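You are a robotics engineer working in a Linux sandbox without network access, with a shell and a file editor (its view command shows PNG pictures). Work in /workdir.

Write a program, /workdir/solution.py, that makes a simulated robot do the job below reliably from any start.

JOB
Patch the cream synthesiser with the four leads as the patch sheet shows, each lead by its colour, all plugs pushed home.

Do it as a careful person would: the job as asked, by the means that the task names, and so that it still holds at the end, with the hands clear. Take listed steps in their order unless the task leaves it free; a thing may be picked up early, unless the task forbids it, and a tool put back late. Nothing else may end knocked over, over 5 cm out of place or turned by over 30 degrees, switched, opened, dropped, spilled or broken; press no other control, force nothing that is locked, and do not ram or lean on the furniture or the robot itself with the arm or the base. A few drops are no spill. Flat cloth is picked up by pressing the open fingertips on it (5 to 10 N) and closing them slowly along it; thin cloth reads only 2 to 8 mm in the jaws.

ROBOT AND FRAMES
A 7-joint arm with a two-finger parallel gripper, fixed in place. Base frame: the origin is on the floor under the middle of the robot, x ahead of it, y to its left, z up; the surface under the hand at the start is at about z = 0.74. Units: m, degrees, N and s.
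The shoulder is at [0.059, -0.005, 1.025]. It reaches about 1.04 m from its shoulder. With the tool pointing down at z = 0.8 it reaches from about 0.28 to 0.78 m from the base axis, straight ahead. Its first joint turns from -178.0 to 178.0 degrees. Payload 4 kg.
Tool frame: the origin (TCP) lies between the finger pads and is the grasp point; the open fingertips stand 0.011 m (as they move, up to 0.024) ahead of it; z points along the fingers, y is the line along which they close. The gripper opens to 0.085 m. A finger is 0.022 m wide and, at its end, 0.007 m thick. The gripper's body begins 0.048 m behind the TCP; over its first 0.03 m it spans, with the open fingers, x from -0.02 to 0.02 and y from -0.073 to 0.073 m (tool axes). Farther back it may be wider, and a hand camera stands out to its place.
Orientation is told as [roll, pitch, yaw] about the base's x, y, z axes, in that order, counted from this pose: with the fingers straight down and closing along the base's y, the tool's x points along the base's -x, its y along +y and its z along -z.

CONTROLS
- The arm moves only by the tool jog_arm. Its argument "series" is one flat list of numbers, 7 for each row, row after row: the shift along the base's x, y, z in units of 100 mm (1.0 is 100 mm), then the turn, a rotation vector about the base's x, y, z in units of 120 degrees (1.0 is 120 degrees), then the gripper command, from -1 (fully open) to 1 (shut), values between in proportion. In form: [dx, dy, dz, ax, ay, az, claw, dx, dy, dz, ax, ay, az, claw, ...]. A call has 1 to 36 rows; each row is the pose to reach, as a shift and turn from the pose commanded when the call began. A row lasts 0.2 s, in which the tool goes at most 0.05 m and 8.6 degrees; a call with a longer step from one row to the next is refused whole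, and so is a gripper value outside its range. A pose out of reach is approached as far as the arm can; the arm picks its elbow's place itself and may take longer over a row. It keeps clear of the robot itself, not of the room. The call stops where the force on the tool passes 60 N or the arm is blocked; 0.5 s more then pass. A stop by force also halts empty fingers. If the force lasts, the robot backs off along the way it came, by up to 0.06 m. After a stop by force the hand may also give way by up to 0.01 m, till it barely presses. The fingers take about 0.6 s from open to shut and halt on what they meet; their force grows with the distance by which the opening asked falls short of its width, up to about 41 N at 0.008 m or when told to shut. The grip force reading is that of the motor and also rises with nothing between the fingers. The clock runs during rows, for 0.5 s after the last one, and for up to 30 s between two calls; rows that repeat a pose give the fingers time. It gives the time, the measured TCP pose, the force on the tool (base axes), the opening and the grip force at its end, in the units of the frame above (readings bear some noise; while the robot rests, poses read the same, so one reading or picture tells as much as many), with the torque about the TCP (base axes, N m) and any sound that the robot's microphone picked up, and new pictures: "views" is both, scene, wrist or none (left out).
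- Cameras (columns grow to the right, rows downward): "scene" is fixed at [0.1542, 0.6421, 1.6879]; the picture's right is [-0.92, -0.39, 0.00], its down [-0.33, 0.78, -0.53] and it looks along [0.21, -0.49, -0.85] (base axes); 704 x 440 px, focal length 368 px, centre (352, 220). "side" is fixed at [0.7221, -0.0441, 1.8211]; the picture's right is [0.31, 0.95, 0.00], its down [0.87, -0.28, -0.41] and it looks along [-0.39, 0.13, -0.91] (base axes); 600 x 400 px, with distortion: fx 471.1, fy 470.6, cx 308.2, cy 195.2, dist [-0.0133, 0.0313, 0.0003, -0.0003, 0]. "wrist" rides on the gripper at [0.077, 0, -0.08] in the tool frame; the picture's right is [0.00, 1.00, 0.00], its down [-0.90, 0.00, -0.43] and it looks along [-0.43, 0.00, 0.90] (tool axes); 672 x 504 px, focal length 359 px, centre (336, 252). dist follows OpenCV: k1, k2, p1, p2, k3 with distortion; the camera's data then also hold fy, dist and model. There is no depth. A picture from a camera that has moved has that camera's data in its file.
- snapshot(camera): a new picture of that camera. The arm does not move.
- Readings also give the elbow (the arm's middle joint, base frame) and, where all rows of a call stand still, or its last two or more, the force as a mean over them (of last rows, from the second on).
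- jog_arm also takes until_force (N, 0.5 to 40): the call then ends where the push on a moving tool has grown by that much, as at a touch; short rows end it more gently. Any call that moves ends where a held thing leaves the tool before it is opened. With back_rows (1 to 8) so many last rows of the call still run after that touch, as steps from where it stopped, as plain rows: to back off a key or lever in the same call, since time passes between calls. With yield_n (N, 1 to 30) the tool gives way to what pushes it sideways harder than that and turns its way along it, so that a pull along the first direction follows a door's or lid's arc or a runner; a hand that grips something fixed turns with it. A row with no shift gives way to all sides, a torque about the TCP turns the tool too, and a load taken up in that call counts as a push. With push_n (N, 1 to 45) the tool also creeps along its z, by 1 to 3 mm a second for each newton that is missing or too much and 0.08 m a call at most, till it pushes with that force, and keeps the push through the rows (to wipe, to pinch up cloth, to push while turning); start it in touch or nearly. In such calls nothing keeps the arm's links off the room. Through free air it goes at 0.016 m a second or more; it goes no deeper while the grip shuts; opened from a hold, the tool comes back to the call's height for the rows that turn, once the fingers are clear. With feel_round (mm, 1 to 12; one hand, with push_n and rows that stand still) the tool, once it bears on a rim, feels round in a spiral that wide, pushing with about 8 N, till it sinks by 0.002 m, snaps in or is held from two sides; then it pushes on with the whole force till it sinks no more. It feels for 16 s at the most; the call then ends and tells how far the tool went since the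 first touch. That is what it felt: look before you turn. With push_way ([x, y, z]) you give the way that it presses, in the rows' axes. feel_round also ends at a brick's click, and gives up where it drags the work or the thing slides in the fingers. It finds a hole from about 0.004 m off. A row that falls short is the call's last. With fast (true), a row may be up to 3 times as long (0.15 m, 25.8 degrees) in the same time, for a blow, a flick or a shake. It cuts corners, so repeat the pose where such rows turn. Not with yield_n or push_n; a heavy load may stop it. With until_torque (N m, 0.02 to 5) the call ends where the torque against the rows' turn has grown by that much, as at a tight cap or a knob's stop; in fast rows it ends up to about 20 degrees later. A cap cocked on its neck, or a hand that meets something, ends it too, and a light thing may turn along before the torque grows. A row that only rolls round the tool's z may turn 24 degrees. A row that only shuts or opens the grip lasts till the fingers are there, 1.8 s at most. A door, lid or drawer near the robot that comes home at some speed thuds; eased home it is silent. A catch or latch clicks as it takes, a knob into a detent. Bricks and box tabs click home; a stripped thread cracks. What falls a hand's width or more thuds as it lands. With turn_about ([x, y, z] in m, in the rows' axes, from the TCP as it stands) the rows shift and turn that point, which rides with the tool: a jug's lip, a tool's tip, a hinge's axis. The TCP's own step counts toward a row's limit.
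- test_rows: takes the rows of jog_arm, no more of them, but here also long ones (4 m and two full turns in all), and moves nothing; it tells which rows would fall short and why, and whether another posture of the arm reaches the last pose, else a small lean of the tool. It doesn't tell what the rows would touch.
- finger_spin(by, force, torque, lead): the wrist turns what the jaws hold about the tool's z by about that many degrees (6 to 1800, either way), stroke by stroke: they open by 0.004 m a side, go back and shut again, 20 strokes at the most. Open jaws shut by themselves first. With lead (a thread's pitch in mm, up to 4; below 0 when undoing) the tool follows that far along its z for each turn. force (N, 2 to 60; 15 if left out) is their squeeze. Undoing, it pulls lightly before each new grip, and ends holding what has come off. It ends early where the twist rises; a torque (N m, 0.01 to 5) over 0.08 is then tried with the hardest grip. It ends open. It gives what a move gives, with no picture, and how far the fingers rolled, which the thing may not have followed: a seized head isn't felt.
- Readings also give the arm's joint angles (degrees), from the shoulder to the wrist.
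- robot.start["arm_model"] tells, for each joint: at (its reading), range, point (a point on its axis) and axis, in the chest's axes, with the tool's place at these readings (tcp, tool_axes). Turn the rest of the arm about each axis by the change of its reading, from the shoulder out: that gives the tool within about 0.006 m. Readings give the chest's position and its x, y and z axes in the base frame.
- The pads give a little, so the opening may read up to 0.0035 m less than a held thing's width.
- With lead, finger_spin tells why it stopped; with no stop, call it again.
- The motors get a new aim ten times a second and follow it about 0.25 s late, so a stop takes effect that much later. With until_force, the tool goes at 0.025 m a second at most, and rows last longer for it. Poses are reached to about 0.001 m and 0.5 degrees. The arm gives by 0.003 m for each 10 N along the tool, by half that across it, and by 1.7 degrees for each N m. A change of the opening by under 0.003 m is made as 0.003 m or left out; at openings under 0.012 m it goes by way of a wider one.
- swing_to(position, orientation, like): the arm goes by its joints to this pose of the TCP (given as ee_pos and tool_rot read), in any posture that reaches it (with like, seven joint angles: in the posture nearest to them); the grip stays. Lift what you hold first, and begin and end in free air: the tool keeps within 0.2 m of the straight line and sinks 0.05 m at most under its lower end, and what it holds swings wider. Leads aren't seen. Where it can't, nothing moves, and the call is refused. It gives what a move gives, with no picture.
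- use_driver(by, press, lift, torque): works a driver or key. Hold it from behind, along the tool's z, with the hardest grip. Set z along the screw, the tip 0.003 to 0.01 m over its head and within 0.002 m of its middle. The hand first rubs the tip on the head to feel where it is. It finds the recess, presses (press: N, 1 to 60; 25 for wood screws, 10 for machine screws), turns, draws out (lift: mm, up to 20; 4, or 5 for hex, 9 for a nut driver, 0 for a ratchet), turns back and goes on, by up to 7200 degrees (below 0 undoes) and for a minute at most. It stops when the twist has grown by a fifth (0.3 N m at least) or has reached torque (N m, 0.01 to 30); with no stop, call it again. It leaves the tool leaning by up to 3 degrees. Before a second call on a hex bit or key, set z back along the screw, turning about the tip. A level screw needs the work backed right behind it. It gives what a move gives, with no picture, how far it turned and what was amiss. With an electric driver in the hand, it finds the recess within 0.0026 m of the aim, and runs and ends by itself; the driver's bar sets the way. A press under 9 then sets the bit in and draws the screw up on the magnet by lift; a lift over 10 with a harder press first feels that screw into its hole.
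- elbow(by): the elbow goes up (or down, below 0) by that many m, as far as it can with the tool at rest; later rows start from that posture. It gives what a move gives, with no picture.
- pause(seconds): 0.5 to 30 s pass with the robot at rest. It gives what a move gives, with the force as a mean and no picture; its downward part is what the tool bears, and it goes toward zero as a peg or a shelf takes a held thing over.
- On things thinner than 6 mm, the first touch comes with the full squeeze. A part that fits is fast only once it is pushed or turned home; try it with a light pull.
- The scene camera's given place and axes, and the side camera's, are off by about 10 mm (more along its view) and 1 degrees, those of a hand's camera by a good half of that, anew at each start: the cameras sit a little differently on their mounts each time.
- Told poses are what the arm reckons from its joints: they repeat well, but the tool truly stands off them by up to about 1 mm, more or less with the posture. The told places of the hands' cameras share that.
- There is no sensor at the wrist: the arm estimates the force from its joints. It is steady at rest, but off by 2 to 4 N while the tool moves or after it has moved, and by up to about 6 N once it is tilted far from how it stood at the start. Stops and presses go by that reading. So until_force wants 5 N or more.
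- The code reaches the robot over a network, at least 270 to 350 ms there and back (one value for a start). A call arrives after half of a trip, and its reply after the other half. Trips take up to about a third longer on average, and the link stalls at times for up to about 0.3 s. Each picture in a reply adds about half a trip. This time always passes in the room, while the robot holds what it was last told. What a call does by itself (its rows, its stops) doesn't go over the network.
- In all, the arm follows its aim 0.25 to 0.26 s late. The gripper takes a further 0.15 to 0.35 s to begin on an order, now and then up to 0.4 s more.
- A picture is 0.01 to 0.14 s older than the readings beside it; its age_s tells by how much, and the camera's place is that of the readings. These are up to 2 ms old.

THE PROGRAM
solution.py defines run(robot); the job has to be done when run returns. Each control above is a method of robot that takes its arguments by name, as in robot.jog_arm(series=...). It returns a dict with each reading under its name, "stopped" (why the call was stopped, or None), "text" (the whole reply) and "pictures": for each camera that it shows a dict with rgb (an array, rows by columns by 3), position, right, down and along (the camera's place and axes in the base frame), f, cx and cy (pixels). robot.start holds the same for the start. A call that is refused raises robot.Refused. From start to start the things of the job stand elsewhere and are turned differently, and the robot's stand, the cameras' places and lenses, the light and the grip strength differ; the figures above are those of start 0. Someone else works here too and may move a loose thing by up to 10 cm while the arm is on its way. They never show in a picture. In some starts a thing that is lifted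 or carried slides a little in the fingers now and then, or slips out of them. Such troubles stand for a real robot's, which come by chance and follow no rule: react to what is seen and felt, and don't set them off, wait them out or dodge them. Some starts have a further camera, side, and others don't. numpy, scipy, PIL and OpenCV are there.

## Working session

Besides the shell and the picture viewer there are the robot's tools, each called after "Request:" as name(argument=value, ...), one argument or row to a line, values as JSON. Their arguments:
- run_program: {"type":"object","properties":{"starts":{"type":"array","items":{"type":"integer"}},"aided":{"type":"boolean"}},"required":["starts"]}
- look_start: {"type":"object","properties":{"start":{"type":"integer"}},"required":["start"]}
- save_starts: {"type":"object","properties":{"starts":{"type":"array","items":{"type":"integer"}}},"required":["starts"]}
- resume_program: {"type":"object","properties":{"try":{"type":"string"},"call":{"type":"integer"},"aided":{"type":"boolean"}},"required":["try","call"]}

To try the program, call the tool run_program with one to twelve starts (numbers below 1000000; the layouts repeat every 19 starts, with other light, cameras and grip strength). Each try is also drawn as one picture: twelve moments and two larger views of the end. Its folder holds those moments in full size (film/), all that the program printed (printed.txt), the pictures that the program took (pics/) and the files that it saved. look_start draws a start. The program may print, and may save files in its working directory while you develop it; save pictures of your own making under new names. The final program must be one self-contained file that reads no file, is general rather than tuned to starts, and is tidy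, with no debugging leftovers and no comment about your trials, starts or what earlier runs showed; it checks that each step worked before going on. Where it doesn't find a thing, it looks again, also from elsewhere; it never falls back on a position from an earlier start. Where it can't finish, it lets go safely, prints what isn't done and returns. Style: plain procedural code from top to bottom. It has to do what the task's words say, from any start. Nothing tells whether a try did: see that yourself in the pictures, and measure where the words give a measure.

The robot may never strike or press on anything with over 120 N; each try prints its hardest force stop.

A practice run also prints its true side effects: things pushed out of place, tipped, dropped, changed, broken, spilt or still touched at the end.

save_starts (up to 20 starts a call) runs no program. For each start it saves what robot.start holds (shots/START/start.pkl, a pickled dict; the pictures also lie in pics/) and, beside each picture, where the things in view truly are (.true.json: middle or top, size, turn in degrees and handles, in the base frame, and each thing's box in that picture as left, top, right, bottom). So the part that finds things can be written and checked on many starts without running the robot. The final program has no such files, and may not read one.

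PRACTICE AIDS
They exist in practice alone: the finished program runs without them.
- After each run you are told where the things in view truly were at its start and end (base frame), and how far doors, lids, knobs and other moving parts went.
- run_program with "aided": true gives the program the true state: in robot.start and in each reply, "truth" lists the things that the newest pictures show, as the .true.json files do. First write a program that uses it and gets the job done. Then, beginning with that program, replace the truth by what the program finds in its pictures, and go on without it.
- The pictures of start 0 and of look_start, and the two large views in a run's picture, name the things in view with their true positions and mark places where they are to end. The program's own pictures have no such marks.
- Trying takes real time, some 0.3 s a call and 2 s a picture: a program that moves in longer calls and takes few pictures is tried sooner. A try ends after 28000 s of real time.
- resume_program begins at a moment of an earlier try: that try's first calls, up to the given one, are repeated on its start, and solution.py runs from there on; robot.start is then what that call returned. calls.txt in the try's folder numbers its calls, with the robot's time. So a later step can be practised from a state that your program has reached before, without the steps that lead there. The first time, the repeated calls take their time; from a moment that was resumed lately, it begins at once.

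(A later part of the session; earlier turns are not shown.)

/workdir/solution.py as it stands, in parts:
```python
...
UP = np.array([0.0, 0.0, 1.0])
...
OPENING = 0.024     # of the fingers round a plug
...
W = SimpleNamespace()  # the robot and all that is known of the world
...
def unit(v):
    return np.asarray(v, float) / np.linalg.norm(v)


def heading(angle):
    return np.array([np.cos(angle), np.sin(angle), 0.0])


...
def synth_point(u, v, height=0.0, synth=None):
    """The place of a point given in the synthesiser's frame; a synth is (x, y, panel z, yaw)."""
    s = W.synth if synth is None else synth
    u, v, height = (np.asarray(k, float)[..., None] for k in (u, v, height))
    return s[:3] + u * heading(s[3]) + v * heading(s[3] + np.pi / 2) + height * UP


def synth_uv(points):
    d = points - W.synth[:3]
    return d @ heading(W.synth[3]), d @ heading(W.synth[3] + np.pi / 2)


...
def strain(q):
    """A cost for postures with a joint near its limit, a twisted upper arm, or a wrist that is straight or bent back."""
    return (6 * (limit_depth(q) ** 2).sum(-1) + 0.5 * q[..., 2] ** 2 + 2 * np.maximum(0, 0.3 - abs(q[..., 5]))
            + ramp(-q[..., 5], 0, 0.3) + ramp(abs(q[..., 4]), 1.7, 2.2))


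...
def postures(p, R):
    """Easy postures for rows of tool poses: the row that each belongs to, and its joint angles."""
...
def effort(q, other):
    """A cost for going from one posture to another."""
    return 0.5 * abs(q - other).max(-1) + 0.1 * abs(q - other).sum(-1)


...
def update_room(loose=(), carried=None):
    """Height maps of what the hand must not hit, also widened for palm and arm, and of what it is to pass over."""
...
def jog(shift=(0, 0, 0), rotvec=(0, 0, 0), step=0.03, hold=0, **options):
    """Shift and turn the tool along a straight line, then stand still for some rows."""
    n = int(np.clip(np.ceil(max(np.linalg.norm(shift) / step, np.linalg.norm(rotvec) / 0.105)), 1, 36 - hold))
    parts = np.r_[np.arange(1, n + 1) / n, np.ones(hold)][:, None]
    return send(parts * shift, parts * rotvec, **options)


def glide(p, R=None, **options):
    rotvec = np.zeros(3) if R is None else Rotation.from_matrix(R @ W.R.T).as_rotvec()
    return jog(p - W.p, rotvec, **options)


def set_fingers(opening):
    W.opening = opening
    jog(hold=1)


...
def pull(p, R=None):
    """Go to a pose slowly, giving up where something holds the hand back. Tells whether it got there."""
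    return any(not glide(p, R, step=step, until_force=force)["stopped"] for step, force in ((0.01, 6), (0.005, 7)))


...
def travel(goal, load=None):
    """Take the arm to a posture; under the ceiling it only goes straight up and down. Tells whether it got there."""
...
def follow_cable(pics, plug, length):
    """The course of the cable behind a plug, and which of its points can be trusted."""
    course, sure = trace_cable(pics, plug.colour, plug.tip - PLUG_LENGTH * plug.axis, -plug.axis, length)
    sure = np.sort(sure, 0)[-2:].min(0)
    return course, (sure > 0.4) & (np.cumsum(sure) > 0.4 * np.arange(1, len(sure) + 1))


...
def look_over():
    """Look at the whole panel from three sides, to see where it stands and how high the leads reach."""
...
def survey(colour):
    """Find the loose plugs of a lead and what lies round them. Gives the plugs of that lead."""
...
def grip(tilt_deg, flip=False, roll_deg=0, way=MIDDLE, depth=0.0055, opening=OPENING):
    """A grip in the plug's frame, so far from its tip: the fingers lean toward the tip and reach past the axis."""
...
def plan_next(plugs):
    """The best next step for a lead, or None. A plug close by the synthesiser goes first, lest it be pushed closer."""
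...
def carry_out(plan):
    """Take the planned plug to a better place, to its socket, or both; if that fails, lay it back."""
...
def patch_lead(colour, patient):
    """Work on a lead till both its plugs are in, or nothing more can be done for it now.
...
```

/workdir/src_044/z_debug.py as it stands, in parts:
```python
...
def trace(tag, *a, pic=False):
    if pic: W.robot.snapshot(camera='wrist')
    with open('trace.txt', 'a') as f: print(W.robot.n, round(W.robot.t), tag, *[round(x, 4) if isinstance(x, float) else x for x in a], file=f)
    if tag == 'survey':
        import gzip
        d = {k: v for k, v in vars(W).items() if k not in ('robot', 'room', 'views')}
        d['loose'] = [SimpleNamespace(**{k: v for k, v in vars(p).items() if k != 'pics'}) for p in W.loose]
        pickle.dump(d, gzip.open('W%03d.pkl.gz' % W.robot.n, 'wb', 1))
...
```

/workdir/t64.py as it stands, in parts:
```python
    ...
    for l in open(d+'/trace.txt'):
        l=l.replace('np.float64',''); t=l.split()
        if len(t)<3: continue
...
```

```bash
cd /workdir && cat build.sh && cat > h1.py <<'E'

def shove(plug):
    u0,v0=synth_uv(plug.middle); along=heading(W.synth[3]+np.pi/2); out=heading(W.synth[3])
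    if u0<0.19 or u0<0.205 and abs(v0)<0.11: return
    course=follow_cable(plug.pics+W.views,plug,0.25)[0]
    spots=[plug.middle]+[course[k] for k in (5,12,18) if course[k,2]<W.table+0.015]
    update_room(); set_fingers(0.0)
    for s in spots[::-1]+spots[:1]:
        u,v=synth_uv(s)
        if u<0.195 or abs(v)>0.13: continue
        z=unit(-UP*np.cos(0.6)-out*np.sin(0.6))
        Rs=np.array([np.c_[x,np.cross(z,x),z] for x in (along,-along)])
        a=synth_point(u+0.035,v,0); a[2]=W.table+0.0055; b=synth_point(0.185+(0.021 if s is plug.middle else 0.014),v,0); b[2]=a[2]
        row,q=postures(np.array([a+0.06*UP-0.024*z]*2),Rs)
        if not len(q): trace('NOSHOVE'); continue
        if travel(q[np.argmin(strain(q)+effort(q,W.q))]):
            pull(a-0.024*z); glide(b-0.024*z,step=0.004,until_force=6); trace('shoved',W.force,synth_uv(W.p+0.024*z)); jog(0.01*out); jog(0.06*UP)
    set_fingers(OPENING)
def patch_all():
    for _ in range(3):
        if len(W.seated): break
        plugs=survey('blue'); plan=plan_next(plugs); trace('plan',plan.cost,plan.grip.kind,plan.socket); carry_out(plan); look_over()
    plugs=survey('blue'); trace('before',[(synth_uv(p.middle),p.axis) for p in plugs])
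    if plugs: shove(plugs[0])
    look_over(); trace('START'); patch_lead('blue',False)
    return [] if len(W.seated)==2 else ['blue']
E
sh build.sh && cat h1.py >> solution.py && python3 -c "import solution"
```

```text
cd /workdir && cat src/[a-z]_*.py > solution.py && python3 -c "import ast;ast.parse(open('solution.py').read())" && wc -l solution.py
2172 solution.py
```

Request:
run_program(
  starts=[142,144,146,151,152,143],
  aided=true,
)

```text
start 142: the program ran to its end; ended at 400 s after 176 calls; force stops 0; side effects: none; picture: runs/045_start142/film.png
truly, at the start (base frame, m): red patch lead middle [0.538, 0.442, 0.744]; red patch plug middle [0.406, 0.427, 0.747], turned 93.0 degrees; red patch plug middle [0.407, 0.468, 0.747], turned -98.0 degrees; blue patch lead middle [0.465, -0.139, 0.744]; blue patch plug middle [0.333, -0.154, 0.747], turned 97.0 degrees; blue patch plug middle [0.334, -0.114, 0.747], turned -98.0 degrees; yellow patch lead middle [0.453, -0.216, 0.744]; yellow patch plug middle [0.32, -0.227, 0.747], turned 93.0 degrees; yellow patch plug middle [0.323, -0.187, 0.747], turned -105.0 degrees; green patch lead middle [0.446, -0.307, 0.744]; green patch plug middle [0.313, -0.305, 0.747], turned 91.0 degrees; green patch plug middle [0.32, -0.266, 0.747], turned -106.0 degrees; patch synthesiser filter knob middle [0.514, 0.139, 0.807], turned to 135.0 degrees (shut 0.0, open 270.0); patch synthesiser modulator knob middle [0.508, 0.055, 0.807], turned to 135.0 degrees (shut 0.0, open 270.0); patch synthesiser oscillator knob middle [0.52, 0.224, 0.807], turned to 135.0 degrees (shut 0.0, open 270.0); patch synthesiser middle [0.447, 0.101, 0.77], turned -94.0 degrees
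truly, at the end (base frame, m): red patch lead middle [0.538, 0.442, 0.744]; red patch plug middle [0.406, 0.427, 0.747], turned 93.0 degrees; red patch plug middle [0.407, 0.468, 0.747], turned -98.0 degrees; blue patch lead middle [0.447, 0.037, 0.841]; blue patch plug middle [0.457, -0.027, 0.805], turned 78.0 degrees; blue patch plug middle [0.424, 0.145, 0.805], turned 50.0 degrees; yellow patch lead middle [0.464, -0.21, 0.744]; yellow patch plug middle [0.348, -0.181, 0.747], turned 61.0 degrees; yellow patch plug middle [0.333, -0.157, 0.747], turned -120.0 degrees; green patch lead middle [0.446, -0.307, 0.744]; green patch plug middle [0.313, -0.305, 0.747], turned 91.0 degrees; green patch plug middle [0.32, -0.266, 0.747], turned -106.0 degrees
truly, parts that move: patch synthesiser filter knob turns from 0 (shut) to 270 (open) degrees: 135 at the start, 135 to 135 on the way, 135 at the end; patch synthesiser modulator knob turns from 0 (shut) to 270 (open) degrees: 135 at the start, 135 to 135 on the way, 135 at the end; patch synthesiser oscillator knob turns from 0 (shut) to 270 (open) degrees: 135 at the start, 135 to 135 on the way, 135 at the end; patch synthesiser amplifier knob turns from 0 (shut) to 270 (open) degrees: 135 at the start, 135 to 135 on the way, 135 at the end
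All four leads are patched.

start 144: the program ran to its end; ended at 480 s after 217 calls; force stops 0; side effects: none; picture: runs/045_start144/film.png
truly, at the start (base frame, m): red patch lead middle [0.529, 0.524, 0.744]; red patch plug middle [0.414, 0.457, 0.747], turned 117.0 degrees; red patch plug middle [0.399, 0.495, 0.747], turned -74.0 degrees; blue patch lead middle [0.524, -0.079, 0.744]; blue patch plug middle [0.408, -0.143, 0.747], turned -165.0 degrees; blue patch plug middle [0.394, -0.106, 0.747], turned -76.0 degrees; yellow patch lead middle [0.43, -0.194, 0.744]; yellow patch plug middle [0.296, -0.188, 0.747], turned 86.0 degrees; yellow patch plug middle [0.304, -0.148, 0.747], turned -158.0 degrees; green patch lead middle [0.522, -0.29, 0.744]; green patch plug middle [0.389, -0.294, 0.747], turned 90.0 degrees; green patch plug middle [0.394, -0.254, 0.747], turned -104.0 degrees; patch synthesiser filter knob middle [0.466, 0.213, 0.807], turned to 135.0 degrees (shut 0.0, open 270.0); patch synthesiser modulator knob middle [0.491, 0.132, 0.807], turned to 135.0 degrees (shut 0.0, open 270.0); patch synthesiser oscillator knob middle [0.441, 0.295, 0.807], turned to 135.0 degrees (shut 0.0, open 270.0); patch synthesiser amplifier knob middle [0.516, 0.051, 0.807], turned to 135.0 degrees (shut 0.0, open 270.0)
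truly, at the end (base frame, m): red patch lead middle [0.529, 0.524, 0.744]; red patch plug middle [0.414, 0.457, 0.747], turned 117.0 degrees; red patch plug middle [0.399, 0.495, 0.747], turned -74.0 degrees; blue patch lead middle [0.432, 0.141, 0.832]; blue patch plug middle [0.472, 0.038, 0.805], turned 89.0 degrees; blue patch plug middle [0.38, 0.187, 0.805], turned -162.0 degrees; yellow patch lead middle [0.435, -0.185, 0.744]; yellow patch plug middle [0.292, -0.187, 0.747], turned 118.0 degrees; yellow patch plug middle [0.317, -0.147, 0.747], turned -97.0 degrees; green patch lead middle [0.522, -0.29, 0.744]; green patch plug middle [0.389, -0.294, 0.747], turned 90.0 degrees; green patch plug middle [0.394, -0.254, 0.747], turned -104.0 degrees
truly, parts that move: patch synthesiser filter knob turns from 0 (shut) to 270 (open) degrees: 135 at the start, 135 to 135 on the way, 135 at the end; patch synthesiser modulator knob turns from 0 (shut) to 270 (open) degrees: 135 at the start, 135 to 135 on the way, 135 at the end; patch synthesiser oscillator knob turns from 0 (shut) to 270 (open) degrees: 135 at the start, 135 to 135 on the way, 135 at the end; patch synthesiser amplifier knob turns from 0 (shut) to 270 (open) degrees: 135 at the start, 135 to 135 on the way, 135 at the end
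All four leads are patched.

start 146: the program ran to its end; ended at 784 s after 334 calls; force stops 0; side effects: none; picture: runs/045_start146/film.png
truly, at the start (base frame, m): red patch lead middle [0.521, 0.469, 0.744]; red patch plug middle [0.387, 0.467, 0.747], turned 88.0 degrees; red patch plug middle [0.393, 0.507, 0.747], turned -103.0 degrees; blue patch lead middle [0.476, -0.103, 0.744]; blue patch plug middle [0.346, -0.133, 0.747], turned 100.0 degrees; blue patch plug middle [0.343, -0.093, 0.747], turned -92.0 degrees; yellow patch lead middle [0.433, -0.204, 0.744]; yellow patch plug middle [0.301, -0.227, 0.747], turned 107.0 degrees; yellow patch plug middle [0.301, -0.187, 0.747], turned -96.0 degrees; green patch lead middle [0.444, -0.28, 0.744]; green patch plug middle [0.313, -0.307, 0.747], turned 101.0 degrees; green patch plug middle [0.311, -0.267, 0.747], turned -94.0 degrees; patch synthesiser amplifier knob middle [0.488, 0.048, 0.807], turned to 135.0 degrees (shut 0.0, open 270.0); patch synthesiser modulator knob middle [0.479, 0.132, 0.807], turned to 135.0 degrees (shut 0.0, open 270.0); patch synthesiser filter knob middle [0.47, 0.217, 0.807], turned to 135.0 degrees (shut 0.0, open 270.0); patch synthesiser middle [0.411, 0.168, 0.77], turned -84.0 degrees
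truly, at the end (base frame, m): red patch lead middle [0.521, 0.469, 0.744]; red patch plug middle [0.387, 0.467, 0.747], turned 88.0 degrees; red patch plug middle [0.393, 0.507, 0.747], turned -103.0 degrees; blue patch lead middle [0.426, 0.121, 0.832]; blue patch plug middle [0.442, 0.043, 0.806], turned 80.0 degrees; blue patch plug middle [0.38, 0.207, 0.805], turned -135.0 degrees; yellow patch lead middle [0.433, -0.204, 0.744]; yellow patch plug middle [0.301, -0.227, 0.747], turned 107.0 degrees; yellow patch plug middle [0.301, -0.187, 0.747], turned -96.0 degrees; green patch lead middle [0.444, -0.28, 0.744]; green patch plug middle [0.313, -0.307, 0.747], turned 101.0 degrees; green patch plug middle [0.311, -0.267, 0.747], turned -94.0 degrees
truly, parts that move: patch synthesiser amplifier knob turns from 0 (shut) to 270 (open) degrees: 135 at the start, 135 to 135 on the way, 135 at the end; patch synthesiser modulator knob turns from 0 (shut) to 270 (open) degrees: 135 at the start, 135 to 135 on the way, 135 at the end; patch synthesiser filter knob turns from 0 (shut) to 270 (open) degrees: 135 at the start, 135 to 135 on the way, 135 at the end; patch synthesiser oscillator knob turns from 0 (shut) to 270 (open) degrees: 135 at the start, 135 to 135 on the way, 135 at the end
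All four leads are patched.

start 151: the program ran to its end; ended at 522 s after 225 calls; force stops 0; side effects: none; picture: runs/045_start151/film.png
truly, at the start (base frame, m): red patch lead middle [0.468, 0.409, 0.744]; red patch plug middle [0.337, 0.389, 0.747], turned 96.0 degrees; red patch plug middle [0.337, 0.429, 0.747], turned -95.0 degrees; blue patch lead middle [0.496, -0.188, 0.744]; blue patch plug middle [0.364, -0.212, 0.747], turned 102.0 degrees; blue patch plug middle [0.364, -0.172, 0.747], turned -97.0 degrees; yellow patch lead middle [0.497, -0.259, 0.744]; yellow patch plug middle [0.364, -0.28, 0.747], turned 110.0 degrees; yellow patch plug middle [0.364, -0.24, 0.747], turned -116.0 degrees; green patch lead middle [0.494, -0.329, 0.744]; green patch plug middle [0.362, -0.351, 0.747], turned 101.0 degrees; green patch plug middle [0.36, -0.311, 0.747], turned -100.0 degrees; patch synthesiser amplifier knob middle [0.483, -0.078, 0.807], turned to 135.0 degrees (shut 0.0, open 270.0); patch synthesiser modulator knob middle [0.504, 0.005, 0.807], turned to 135.0 degrees (shut 0.0, open 270.0)
truly, at the end (base frame, m): red patch lead middle [0.468, 0.409, 0.744]; red patch plug middle [0.337, 0.389, 0.747], turned 96.0 degrees; red patch plug middle [0.337, 0.429, 0.747], turned -95.0 degrees; blue patch lead middle [0.478, 0.014, 0.911]; blue patch plug middle [0.435, 0.108, 0.805], turned 177.0 degrees; blue patch plug middle [0.43, -0.067, 0.805], turned 93.0 degrees; yellow patch lead middle [0.503, -0.237, 0.744]; yellow patch plug middle [0.364, -0.28, 0.747], turned -98.0 degrees; yellow patch plug middle [0.379, -0.169, 0.747], turned -124.0 degrees; green patch lead middle [0.494, -0.33, 0.744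]; green patch plug middle [0.362, -0.351, 0.747], turned 101.0 degrees; green patch plug middle [0.36, -0.311, 0.747], turned -100.0 degrees
truly, parts that move: patch synthesiser amplifier knob turns from 0 (shut) to 270 (open) degrees: 135 at the start, 135 to 135 on the way, 135 at the end; patch synthesiser modulator knob turns from 0 (shut) to 270 (open) degrees: 135 at the start, 135 to 135 on the way, 135 at the end; patch synthesiser filter knob turns from 0 (shut) to 270 (open) degrees: 135 at the start, 135 to 135 on the way, 135 at the end; patch synthesiser oscillator knob turns from 0 (shut) to 270 (open) degrees: 135 at the start, 135 to 135 on the way, 135 at the end
All four leads are patched.

start 152: the program ran to its end; ended at 832 s after 338 calls; force stops 0; side effects: none; picture: runs/045_start152/film.png
truly, at the start (base frame, m): red patch lead middle [0.457, 0.488, 0.744]; red patch plug middle [0.344, 0.418, 0.747], turned 119.0 degrees; red patch plug middle [0.328, 0.455, 0.747], turned -72.0 degrees; blue patch lead middle [0.427, -0.17, 0.744]; blue patch plug middle [0.297, -0.196, 0.747], turned 102.0 degrees; blue patch plug middle [0.295, -0.156, 0.747], turned -94.0 degrees; yellow patch lead middle [0.444, -0.246, 0.744]; yellow patch plug middle [0.313, -0.276, 0.747], turned 106.0 degrees; yellow patch plug middle [0.31, -0.236, 0.747], turned -96.0 degrees; green patch lead middle [0.441, -0.321, 0.744]; green patch plug middle [0.311, -0.351, 0.747], turned 103.0 degrees; green patch plug middle [0.308, -0.311, 0.747], turned -101.0 degrees; patch synthesiser modulator knob middle [0.473, 0.014, 0.807], turned to 135.0 degrees (shut 0.0, open 270.0); patch synthesiser amplifier knob middle [0.463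, -0.07, 0.807], turned to 135.0 degrees (shut 0.0, open 270.0); patch synthesiser filter knob middle [0.483, 0.099, 0.807], turned to 135.0 degrees (shut 0.0, open 270.0); patch synthesiser middle [0.415, 0.064, 0.77], turned -97.0 degrees
truly, at the end (base frame, m): red patch lead middle [0.457, 0.488, 0.744]; red patch plug middle [0.344, 0.418, 0.747], turned 119.0 degrees; red patch plug middle [0.328, 0.455, 0.747], turned -72.0 degrees; blue patch lead middle [0.392, 0.029, 0.828]; blue patch plug middle [0.418, -0.065, 0.806], turned 87.0 degrees; blue patch plug middle [0.394, 0.109, 0.805], turned -164.0 degrees; yellow patch lead middle [0.443, -0.245, 0.744]; yellow patch plug middle [0.313, -0.283, 0.747], turned 107.0 degrees; yellow patch plug middle [0.309, -0.227, 0.747], turned -86.0 degrees; green patch lead middle [0.441, -0.321, 0.744]; green patch plug middle [0.311, -0.351, 0.747], turned 103.0 degrees; green patch plug middle [0.308, -0.311, 0.747], turned -103.0 degrees
truly, parts that move: patch synthesiser modulator knob turns from 0 (shut) to 270 (open) degrees: 135 at the start, 135 to 135 on the way, 135 at the end; patch synthesiser amplifier knob turns from 0 (shut) to 270 (open) degrees: 135 at the start, 135 to 135 on the way, 135 at the end; patch synthesiser filter knob turns from 0 (shut) to 270 (open) degrees: 135 at the start, 135 to 135 on the way, 135 at the end; patch synthesiser oscillator knob turns from 0 (shut) to 270 (open) degrees: 135 at the start, 135 to 135 on the way, 135 at the end
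All four leads are patched.

start 143: the program ran to its end; ended at 655 s after 270 calls; force stops 0; side effects: none; picture: runs/045_start143/film.png
truly, at the start (base frame, m): red patch lead middle [0.448, 0.562, 0.744]; red patch plug middle [0.318, 0.532, 0.747], turned 100.0 degrees; red patch plug middle [0.315, 0.572, 0.747], turned -91.0 degrees; blue patch lead middle [0.49, -0.004, 0.744]; blue patch plug middle [0.361, -0.036, 0.747], turned 102.0 degrees; blue patch plug middle [0.357, 0.004, 0.747], turned -90.0 degrees; yellow patch lead middle [0.439, -0.088, 0.744]; yellow patch plug middle [0.307, -0.109, 0.747], turned 97.0 degrees; yellow patch plug middle [0.307, -0.069, 0.747], turned -96.0 degrees; green patch lead middle [0.448, -0.203, 0.744]; green patch plug middle [0.314, -0.206, 0.747], turned 90.0 degrees; green patch plug middle [0.32, -0.166, 0.747], turned -104.0 degrees; patch synthesiser amplifier knob middle [0.492, 0.1, 0.807], turned to 135.0 degrees (shut 0.0, open 270.0); patch synthesiser modulator knob middle [0.487, 0.185, 0.807], turned to 135.0 degrees (shut 0.0, open 270.0); patch synthesiser filter knob middle [0.483, 0.27, 0.807], turned to 135.0 degrees (shut 0.0, open 270.0); patch synthesiser middle [0.421, 0.224, 0.77], turned -87.0 degrees
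truly, at the end (base frame, m): red patch lead middle [0.448, 0.562, 0.744]; red patch plug middle [0.318, 0.532, 0.747], turned 100.0 degrees; red patch plug middle [0.315, 0.572, 0.747], turned -91.0 degrees; blue patch lead middle [0.41, 0.144, 0.833]; blue patch plug middle [0.446, 0.097, 0.805], turned 109.0 degrees; blue patch plug middle [0.393, 0.265, 0.805], turned 126.0 degrees; yellow patch lead middle [0.439, -0.089, 0.744]; yellow patch plug middle [0.307, -0.109, 0.747], turned 96.0 degrees; yellow patch plug middle [0.307, -0.069, 0.747], turned 132.0 degrees; green patch lead middle [0.448, -0.203, 0.744]; green patch plug middle [0.314, -0.206, 0.747], turned 90.0 degrees; green patch plug middle [0.32, -0.166, 0.747], turned -104.0 degrees
truly, parts that move: patch synthesiser amplifier knob turns from 0 (shut) to 270 (open) degrees: 135 at the start, 135 to 135 on the way, 135 at the end; patch synthesiser modulator knob turns from 0 (shut) to 270 (open) degrees: 135 at the start, 135 to 135 on the way, 135 at the end; patch synthesiser filter knob turns from 0 (shut) to 270 (open) degrees: 135 at the start, 135 to 135 on the way, 135 at the end; patch synthesiser oscillator knob turns from 0 (shut) to 270 (open) degrees: 135 at the start, 135 to 135 on the way, 135 at the end
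All four leads are patched.
```

```bash
cd /workdir && for d in runs/045_*; do echo "== $d"; awk '/ before /||/START/{on=1} on' $d/trace.txt | grep -E " (survey|plan|NOPLAN|gripped|carried|NOPICK|BLOCKED|SNAG|TAUT|corner|fishing|TEXT|NOPATH|NOPATH2|GIVEUP|NOLEAN|LEANSTOP|LAG|NOSLID|leant|pushed) " | grep -v "heard\|snap" | sed 's/array//g; s/np.float64//g; s/np.int64//g; s/  */ /g' | cut -c1-135; done
```

```text
== runs/045_start142
88 208 survey blue [(([ 0.3409, -0.0942, 0.7472]), ([-0.99, -0.17, -0.02]), (0.81))]
88 208 plan 12.8923 (0, False, -8, 0.008) 0.024 True None [ -30. 21. 2. 134. -14. 31. -126.]
95 234 gripped 0.0065 [1. 1.4 0.7]
104 252 corner 0.0048 [0.185 0.105] 18 0.0 False [1.4 2. 0.4]
114 266 carried True 0.0065
134 306 survey blue [(([ 0.315 , -0.1808, 0.7511]), ([-0.95, -0.27, -0.17]), (0.82))]
134 306 plan 1.6235 (66, False, -10, 0.046) 0.024 False (1, 1) [ -8. 57. 10. 86. 15. 88. -147.]
142 332 gripped 0.0139 [ 0.3 -0.1 -0.8]
163 369 pushed True [((8.1), 8), ((5.9), 7), ((1.8), 7)] [ 0.0002 -0. -0.0298] [-0.3 1.3 15.8]
== runs/045_start143
92 209 survey blue [(([0.3604, 0.0233, 0.7475]), ([-0.97, -0.24, -0.03]), (0.82))]
92 209 plan 7.566 ((23), True) 0.024 True None [ 4. 39. -2. 91. 2. 49. -17.]
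100 233 gripped 0.0 [-1.4 1.5 9.3]
103 245 carried True 0.0
128 306 survey blue [(([0.3635, 0.0266, 0.7473]), ([-1. , -0.06, -0. ]), (0.79))]
128 306 plan 7.775 ((23), False) 0.024 True None [ 4. 41. 4. 91. -4. 49. -145.]
137 331 BLOCKED [ 0.0003 -0.0009 0.0024] [ 1.3 -4.1 4.3]
137 331 gripped 0.0223 [ 1.3 -4.1 4.3]
139 336 NOPICK False 0.0229
152 366 survey blue [(([0.3631, 0.0267, 0.7472]), ([-1. , -0.07, -0.02]), (0.79))]
152 366 plan 7.7476 ((23), True) 0.024 True None [-2. 41. -5. 91. 5. 49. 30.]
161 392 BLOCKED [ 0.0018 -0.0016 0.002 ] [ 3.7 -3.3 9.2]
161 392 gripped 0.0223 [ 3.7 -3.3 9.2]
164 398 NOPICK False 0.0229
177 425 survey blue [(([0.363 , 0.0268, 0.7472]), ([-1. , -0.06, -0.03]), (0.8))]
177 425 plan 8.1447 ((25), False) 0.024 True None [ 8. 41. 9. 89. -7. 50. -104.]
186 452 gripped 0.0036 [ 2.1 -1. 1.4]
188 462 carried True 0.0036
208 514 survey blue [(([0.2793, 0.0181, 0.7468]), ([-0.97, 0.24, 0. ]), (0.8))]
208 514 plan 4.0789 (15, False, 0, 0.037) 0.024 True (1, 1) [-21. 26. -27. 132. 10. 40. 153.]
216 547 gripped 0.014 [ 0. -0.4 2.1]
221 562 carried True 0.014
230 576 leant 0.0137 [2.9 0.6 1.2] 0.0009
237 590 corner 0.0356 [ 0.185 -0.105] 15 0.0 False [2.2 0.5 0.5]
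257 622 pushed True [((8.7), 6), ((5.4), 8), ((2.2), 6), ((0.1), 8)] [ 0.0013 -0.0008 -0.0309] [ 0.3 -3.9 18.7]
== runs/045_start144
104 264 survey blue [(([ 0.3796, -0.0596, 0.7472]), ([-0.91, -0.41, -0.01]), (0.76))]
104 264 plan 8.2262 (-15, False, -10, 0.017) 0.024 True None [-26. 23. 11. 135. -47. 32. -79.]
111 286 gripped 0.0064 [1.6 2.6 3.8]
120 304 corner 0.0037 [0.185 0.105] 18 0.0 False [0.6 1.1 1.8]
130 318 carried True 0.0064
150 359 survey blue [(([ 0.4458, -0.1711, 0.7474]), ([-0.68, -0.74, -0.02]), (0.85))]
150 359 plan 1.8657 (0, False, 0, 0.046) 0.024 True (1, 1) [ -25. 32. 0. 109. -2. 38. -105.]
158 383 gripped 0.014 [0.4 1. 3.9]
162 391 carried True 0.0136
173 411 leant 0.014 [1.8 1.7 1.6] -0.0034
195 450 pushed True [((9.4), 8), ((6.1), 9), ((2.7), 10)] [ 0.0004 -0.0003 -0.0292] [ 0.4 0.9 18.1]
== runs/045_start146
114 279 survey blue [(([ 0.3339, -0.0351, 0.7477]), ([-0.97, -0.22, -0.03]), (0.7))]
114 279 plan 10.5197 ((33), False) 0.024 True None [ 3. 31. 0. 95. -0. 54. -44.]
122 301 gripped 0.0027 [-0.8 -0.2 1. ]
124 310 carried True 0.0027
144 353 survey blue [(([ 0.3584, -0.0418, 0.7512]), ([-0.89, -0.36, 0.26]), (0.64))]
144 353 plan 4.5904 (-15, False, -25, 0.037) 0.02 True (1, 1) [ -27. 31. 0. 118. -21. 51. -121.]
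151 375 gripped 0.0 [-0.6 0. 5.3]
154 381 NOPICK False 0.0241
167 417 survey blue [(([ 0.3566, -0.0397, 0.7479]), ([-0.97, -0.25, -0.05]), (0.73))]
167 417 plan 7.2305 ((22), True) 0.024 True None [ -4. 37. -1. 95. 0. 48. -40.]
175 440 gripped 0.0031 [-1.4 1.7 1.2]
178 452 carried False 0.0031
204 512 survey blue [(([ 0.3226, -0.0419, 0.7472]), ([-0.99, -0.11, 0. ]), (0.72))]
204 512 plan 7.3546 ((23), False) 0.024 True None [ -3. 24. -2. 108. 1. 47. -80.]
212 533 gripped 0.0031 [-0.4 0.6 3.1]
216 541 carried False 0.0031
234 578 survey blue [(([ 0.3218, -0.0455, 0.7474]), ([-0.99, -0.1 , -0.02]), (0.71))]
234 578 plan 6.7834 ((20), False) 0.024 True None [ -5. 24. -4. 108. 2. 48. -53.]
242 600 gripped 0.0027 [-0.7 -1.2 0.6]
246 608 carried False 0.0027
264 644 survey blue [(([ 0.3148, -0.048 , 0.7506]), ([-0.98, -0.14, -0.16]), (0.71))]
264 644 plan 3.765 (30, False, -25, 0.046) 0.02 True (1, 1) [ -18. 37. 5. 111. -11. 64. -133.]
271 666 gripped 0.0139 [-1.8 0.5 -0.3]
278 680 corner 0.0046 [ 0.185 -0.105] 18 0.0 False [-1.5 0.2 -1.4]
284 691 carried True 0.0136
293 705 leant 0.0136 [-2.6 0.5 2.7] -0.0005
301 720 corner 0.0046 [ 0.185 -0.105] 16 0.0 False [-2.6 0.2 -2.2]
321 754 pushed True [((8.3), 7), ((5.4), 7), ((2.7), 7), ((0.7), 10)] [-0.0005 -0.0002 -0.0303] [-3. -1.4 18.9]
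== runs/045_start151
126 305 survey blue [(([ 0.47 , -0.1598, 0.7479]), ([-0.65, -0.76, 0.06]), (0.77))]
126 305 plan 2.4473 (-30, False, 0, 0.046) 0.024 True (1, 1) [-47. 36. -8. 111. -37. 39. -60.]
133 328 gripped 0.0139 [1.4 0.5 2.2]
138 335 SNAG [-0.0004 0.0003 0.0042]
145 353 carried True 0.0135
147 357 NOLEAN [ 0.5198 -0.241 0.7751] 0.0135
169 400 survey blue [(([ 0.4931, -0.2086, 0.7476]), ([-0.95, -0.31, -0.04]), (0.76))]
169 400 plan 2.8745 (0, False, 0, 0.037) 0.02 True (1, 1) [ -20. 36. 11. 101. -12. 43. -124.]
177 424 gripped 0.0139 [ 0.6 -0.3 3.4]
181 438 carried True 0.0139
190 454 leant 0.0139 [1.3 1.9 3.6] 0.0009
195 465 corner 0.0308 [0.185 0.105] 2 0.0 False [1.7 1.3 1.5]
212 493 pushed True [((7.9), 5), ((4.5), 5), ((1.8), 6)] [-0.0007 0. -0.0297] [ 0.7 -0.3 15.1]
== runs/045_start152
111 274 survey blue [(([ 0.2997, -0.118 , 0.7479]), ([-1. , 0. , -0.06]), (0.81))]
111 274 plan 12.6368 ((33), False) 0.024 True None [-16. 29. -5. 100. 3. 51. -40.]
119 295 BLOCKED [0.0009 0.0004 0.0047] [ 0.6 0.7 11.7]
119 295 gripped 0.024 [ 0.6 0.7 11.7]
122 302 NOPICK False 0.024
137 336 survey blue [(([ 0.2993, -0.1177, 0.747 ]), ([-1. , -0.02, -0.02]), (0.8))]
137 336 plan 11.4177 ((32), True) 0.024 True None [-15. 29. -3. 100. 2. 51. 140.]
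145 367 gripped 0.0028 [ 1.5 2.5 -0.6]
147 376 carried True 0.0028
171 439 survey blue [(([ 0.3211, -0.1263, 0.748 ]), ([-1. , -0.03, -0.04]), (0.81))]
171 439 plan 6.6637 ((18), True) 0.024 True None [-24. 25. -4. 106. 2. 48. -54.]
180 461 gripped 0.0024 [ 1.4 -0.5 0.4]
183 468 carried False 0.0024
204 525 survey blue [(([ 0.3205, -0.1221, 0.7469]), ([-1. , -0.01, -0.02]), (0.77))]
204 525 plan 7.6553 ((22), True) 0.024 True None [-23. 37. -4. 97. 4. 45. -54.]
213 550 gripped 0.0028 [-0.5 0. 0.5]
216 562 carried False 0.0028
243 633 survey blue [(([ 0.2641, -0.1065, 0.7488]), ([-0.97, 0.24, -0.06]), (0.81))]
243 633 plan 7.3374 (15, True, 0, 0.017) 0.024 True None [-37. 21. -14. 136. 12. 35. -1.]
251 661 gripped 0.0136 [1.6 3.1 0.5]
258 675 corner 0.0078 [ 0.185 -0.105] 18 0.0 False [-0.9 0.4 -0.8]
266 685 carried True 0.0136
287 733 survey blue [(([ 0.2811, -0.2523, 0.7489]), ([-0.96, -0.29, -0.07]), (0.85))]
287 733 plan 3.2172 (55, False, -10, 0.046) 0.02 False (1, 1) [ -20. 53. 7. 91. 22. 82. -144.]
294 754 gripped 0.014 [1.3 1.4 0.8]
324 800 pushed True [((11.5), 16), ((7.5), 14), ((4.9), 16), ((1.8), 15)] [-0.0007 -0.0004 -0.0301] [-1.3 -1. 22.3]
```

```bash
cd /workdir && cp -r src src_046 && python3 tidy.py && diff keep_044.py solution.py; python3 -c "import solution"
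```

```text
2085 lines; longest 124
1316a1317,1319
> # Close by the synthesiser so few grips are left that they have to be sought more finely.
> TIGHT_GRIPS = grips_of(range(-40, 41, 8), (False, True), range(-24, 25, 8), (0.056, MIDDLE, 0.036, 0.017, 0.008),
>                        lambda tilt, way: abs(tilt) / 90 + abs(MIDDLE - way) * 50)
1509c1512,1513
<         tops = tops[slack(plug.colour, tops - 0.02 * UP) > g.kind[0] * CABLE_STEP + unseen - 0.01]
---
>         tautness = g.kind[0] * CABLE_STEP + unseen - 0.01 - slack(plug.colour, tops - 0.02 * UP)
>         tops, tautness = tops[tautness < 0.03], tautness[tautness < 0.03]
1512c1516
<         total += 3 * np.linalg.norm((tops - p)[:, :2], axis=1)
---
>         total += 3 * np.linalg.norm((tops - p)[:, :2], axis=1) + 200 * np.maximum(0, tautness)
1543c1547,1548
<                                (5.5, plan_hoisting)):
---
>                                (5.5, plan_hoisting),
>                                (8.0, lambda plug: plan_moving(plug, TIGHT_GRIPS, False))):
```

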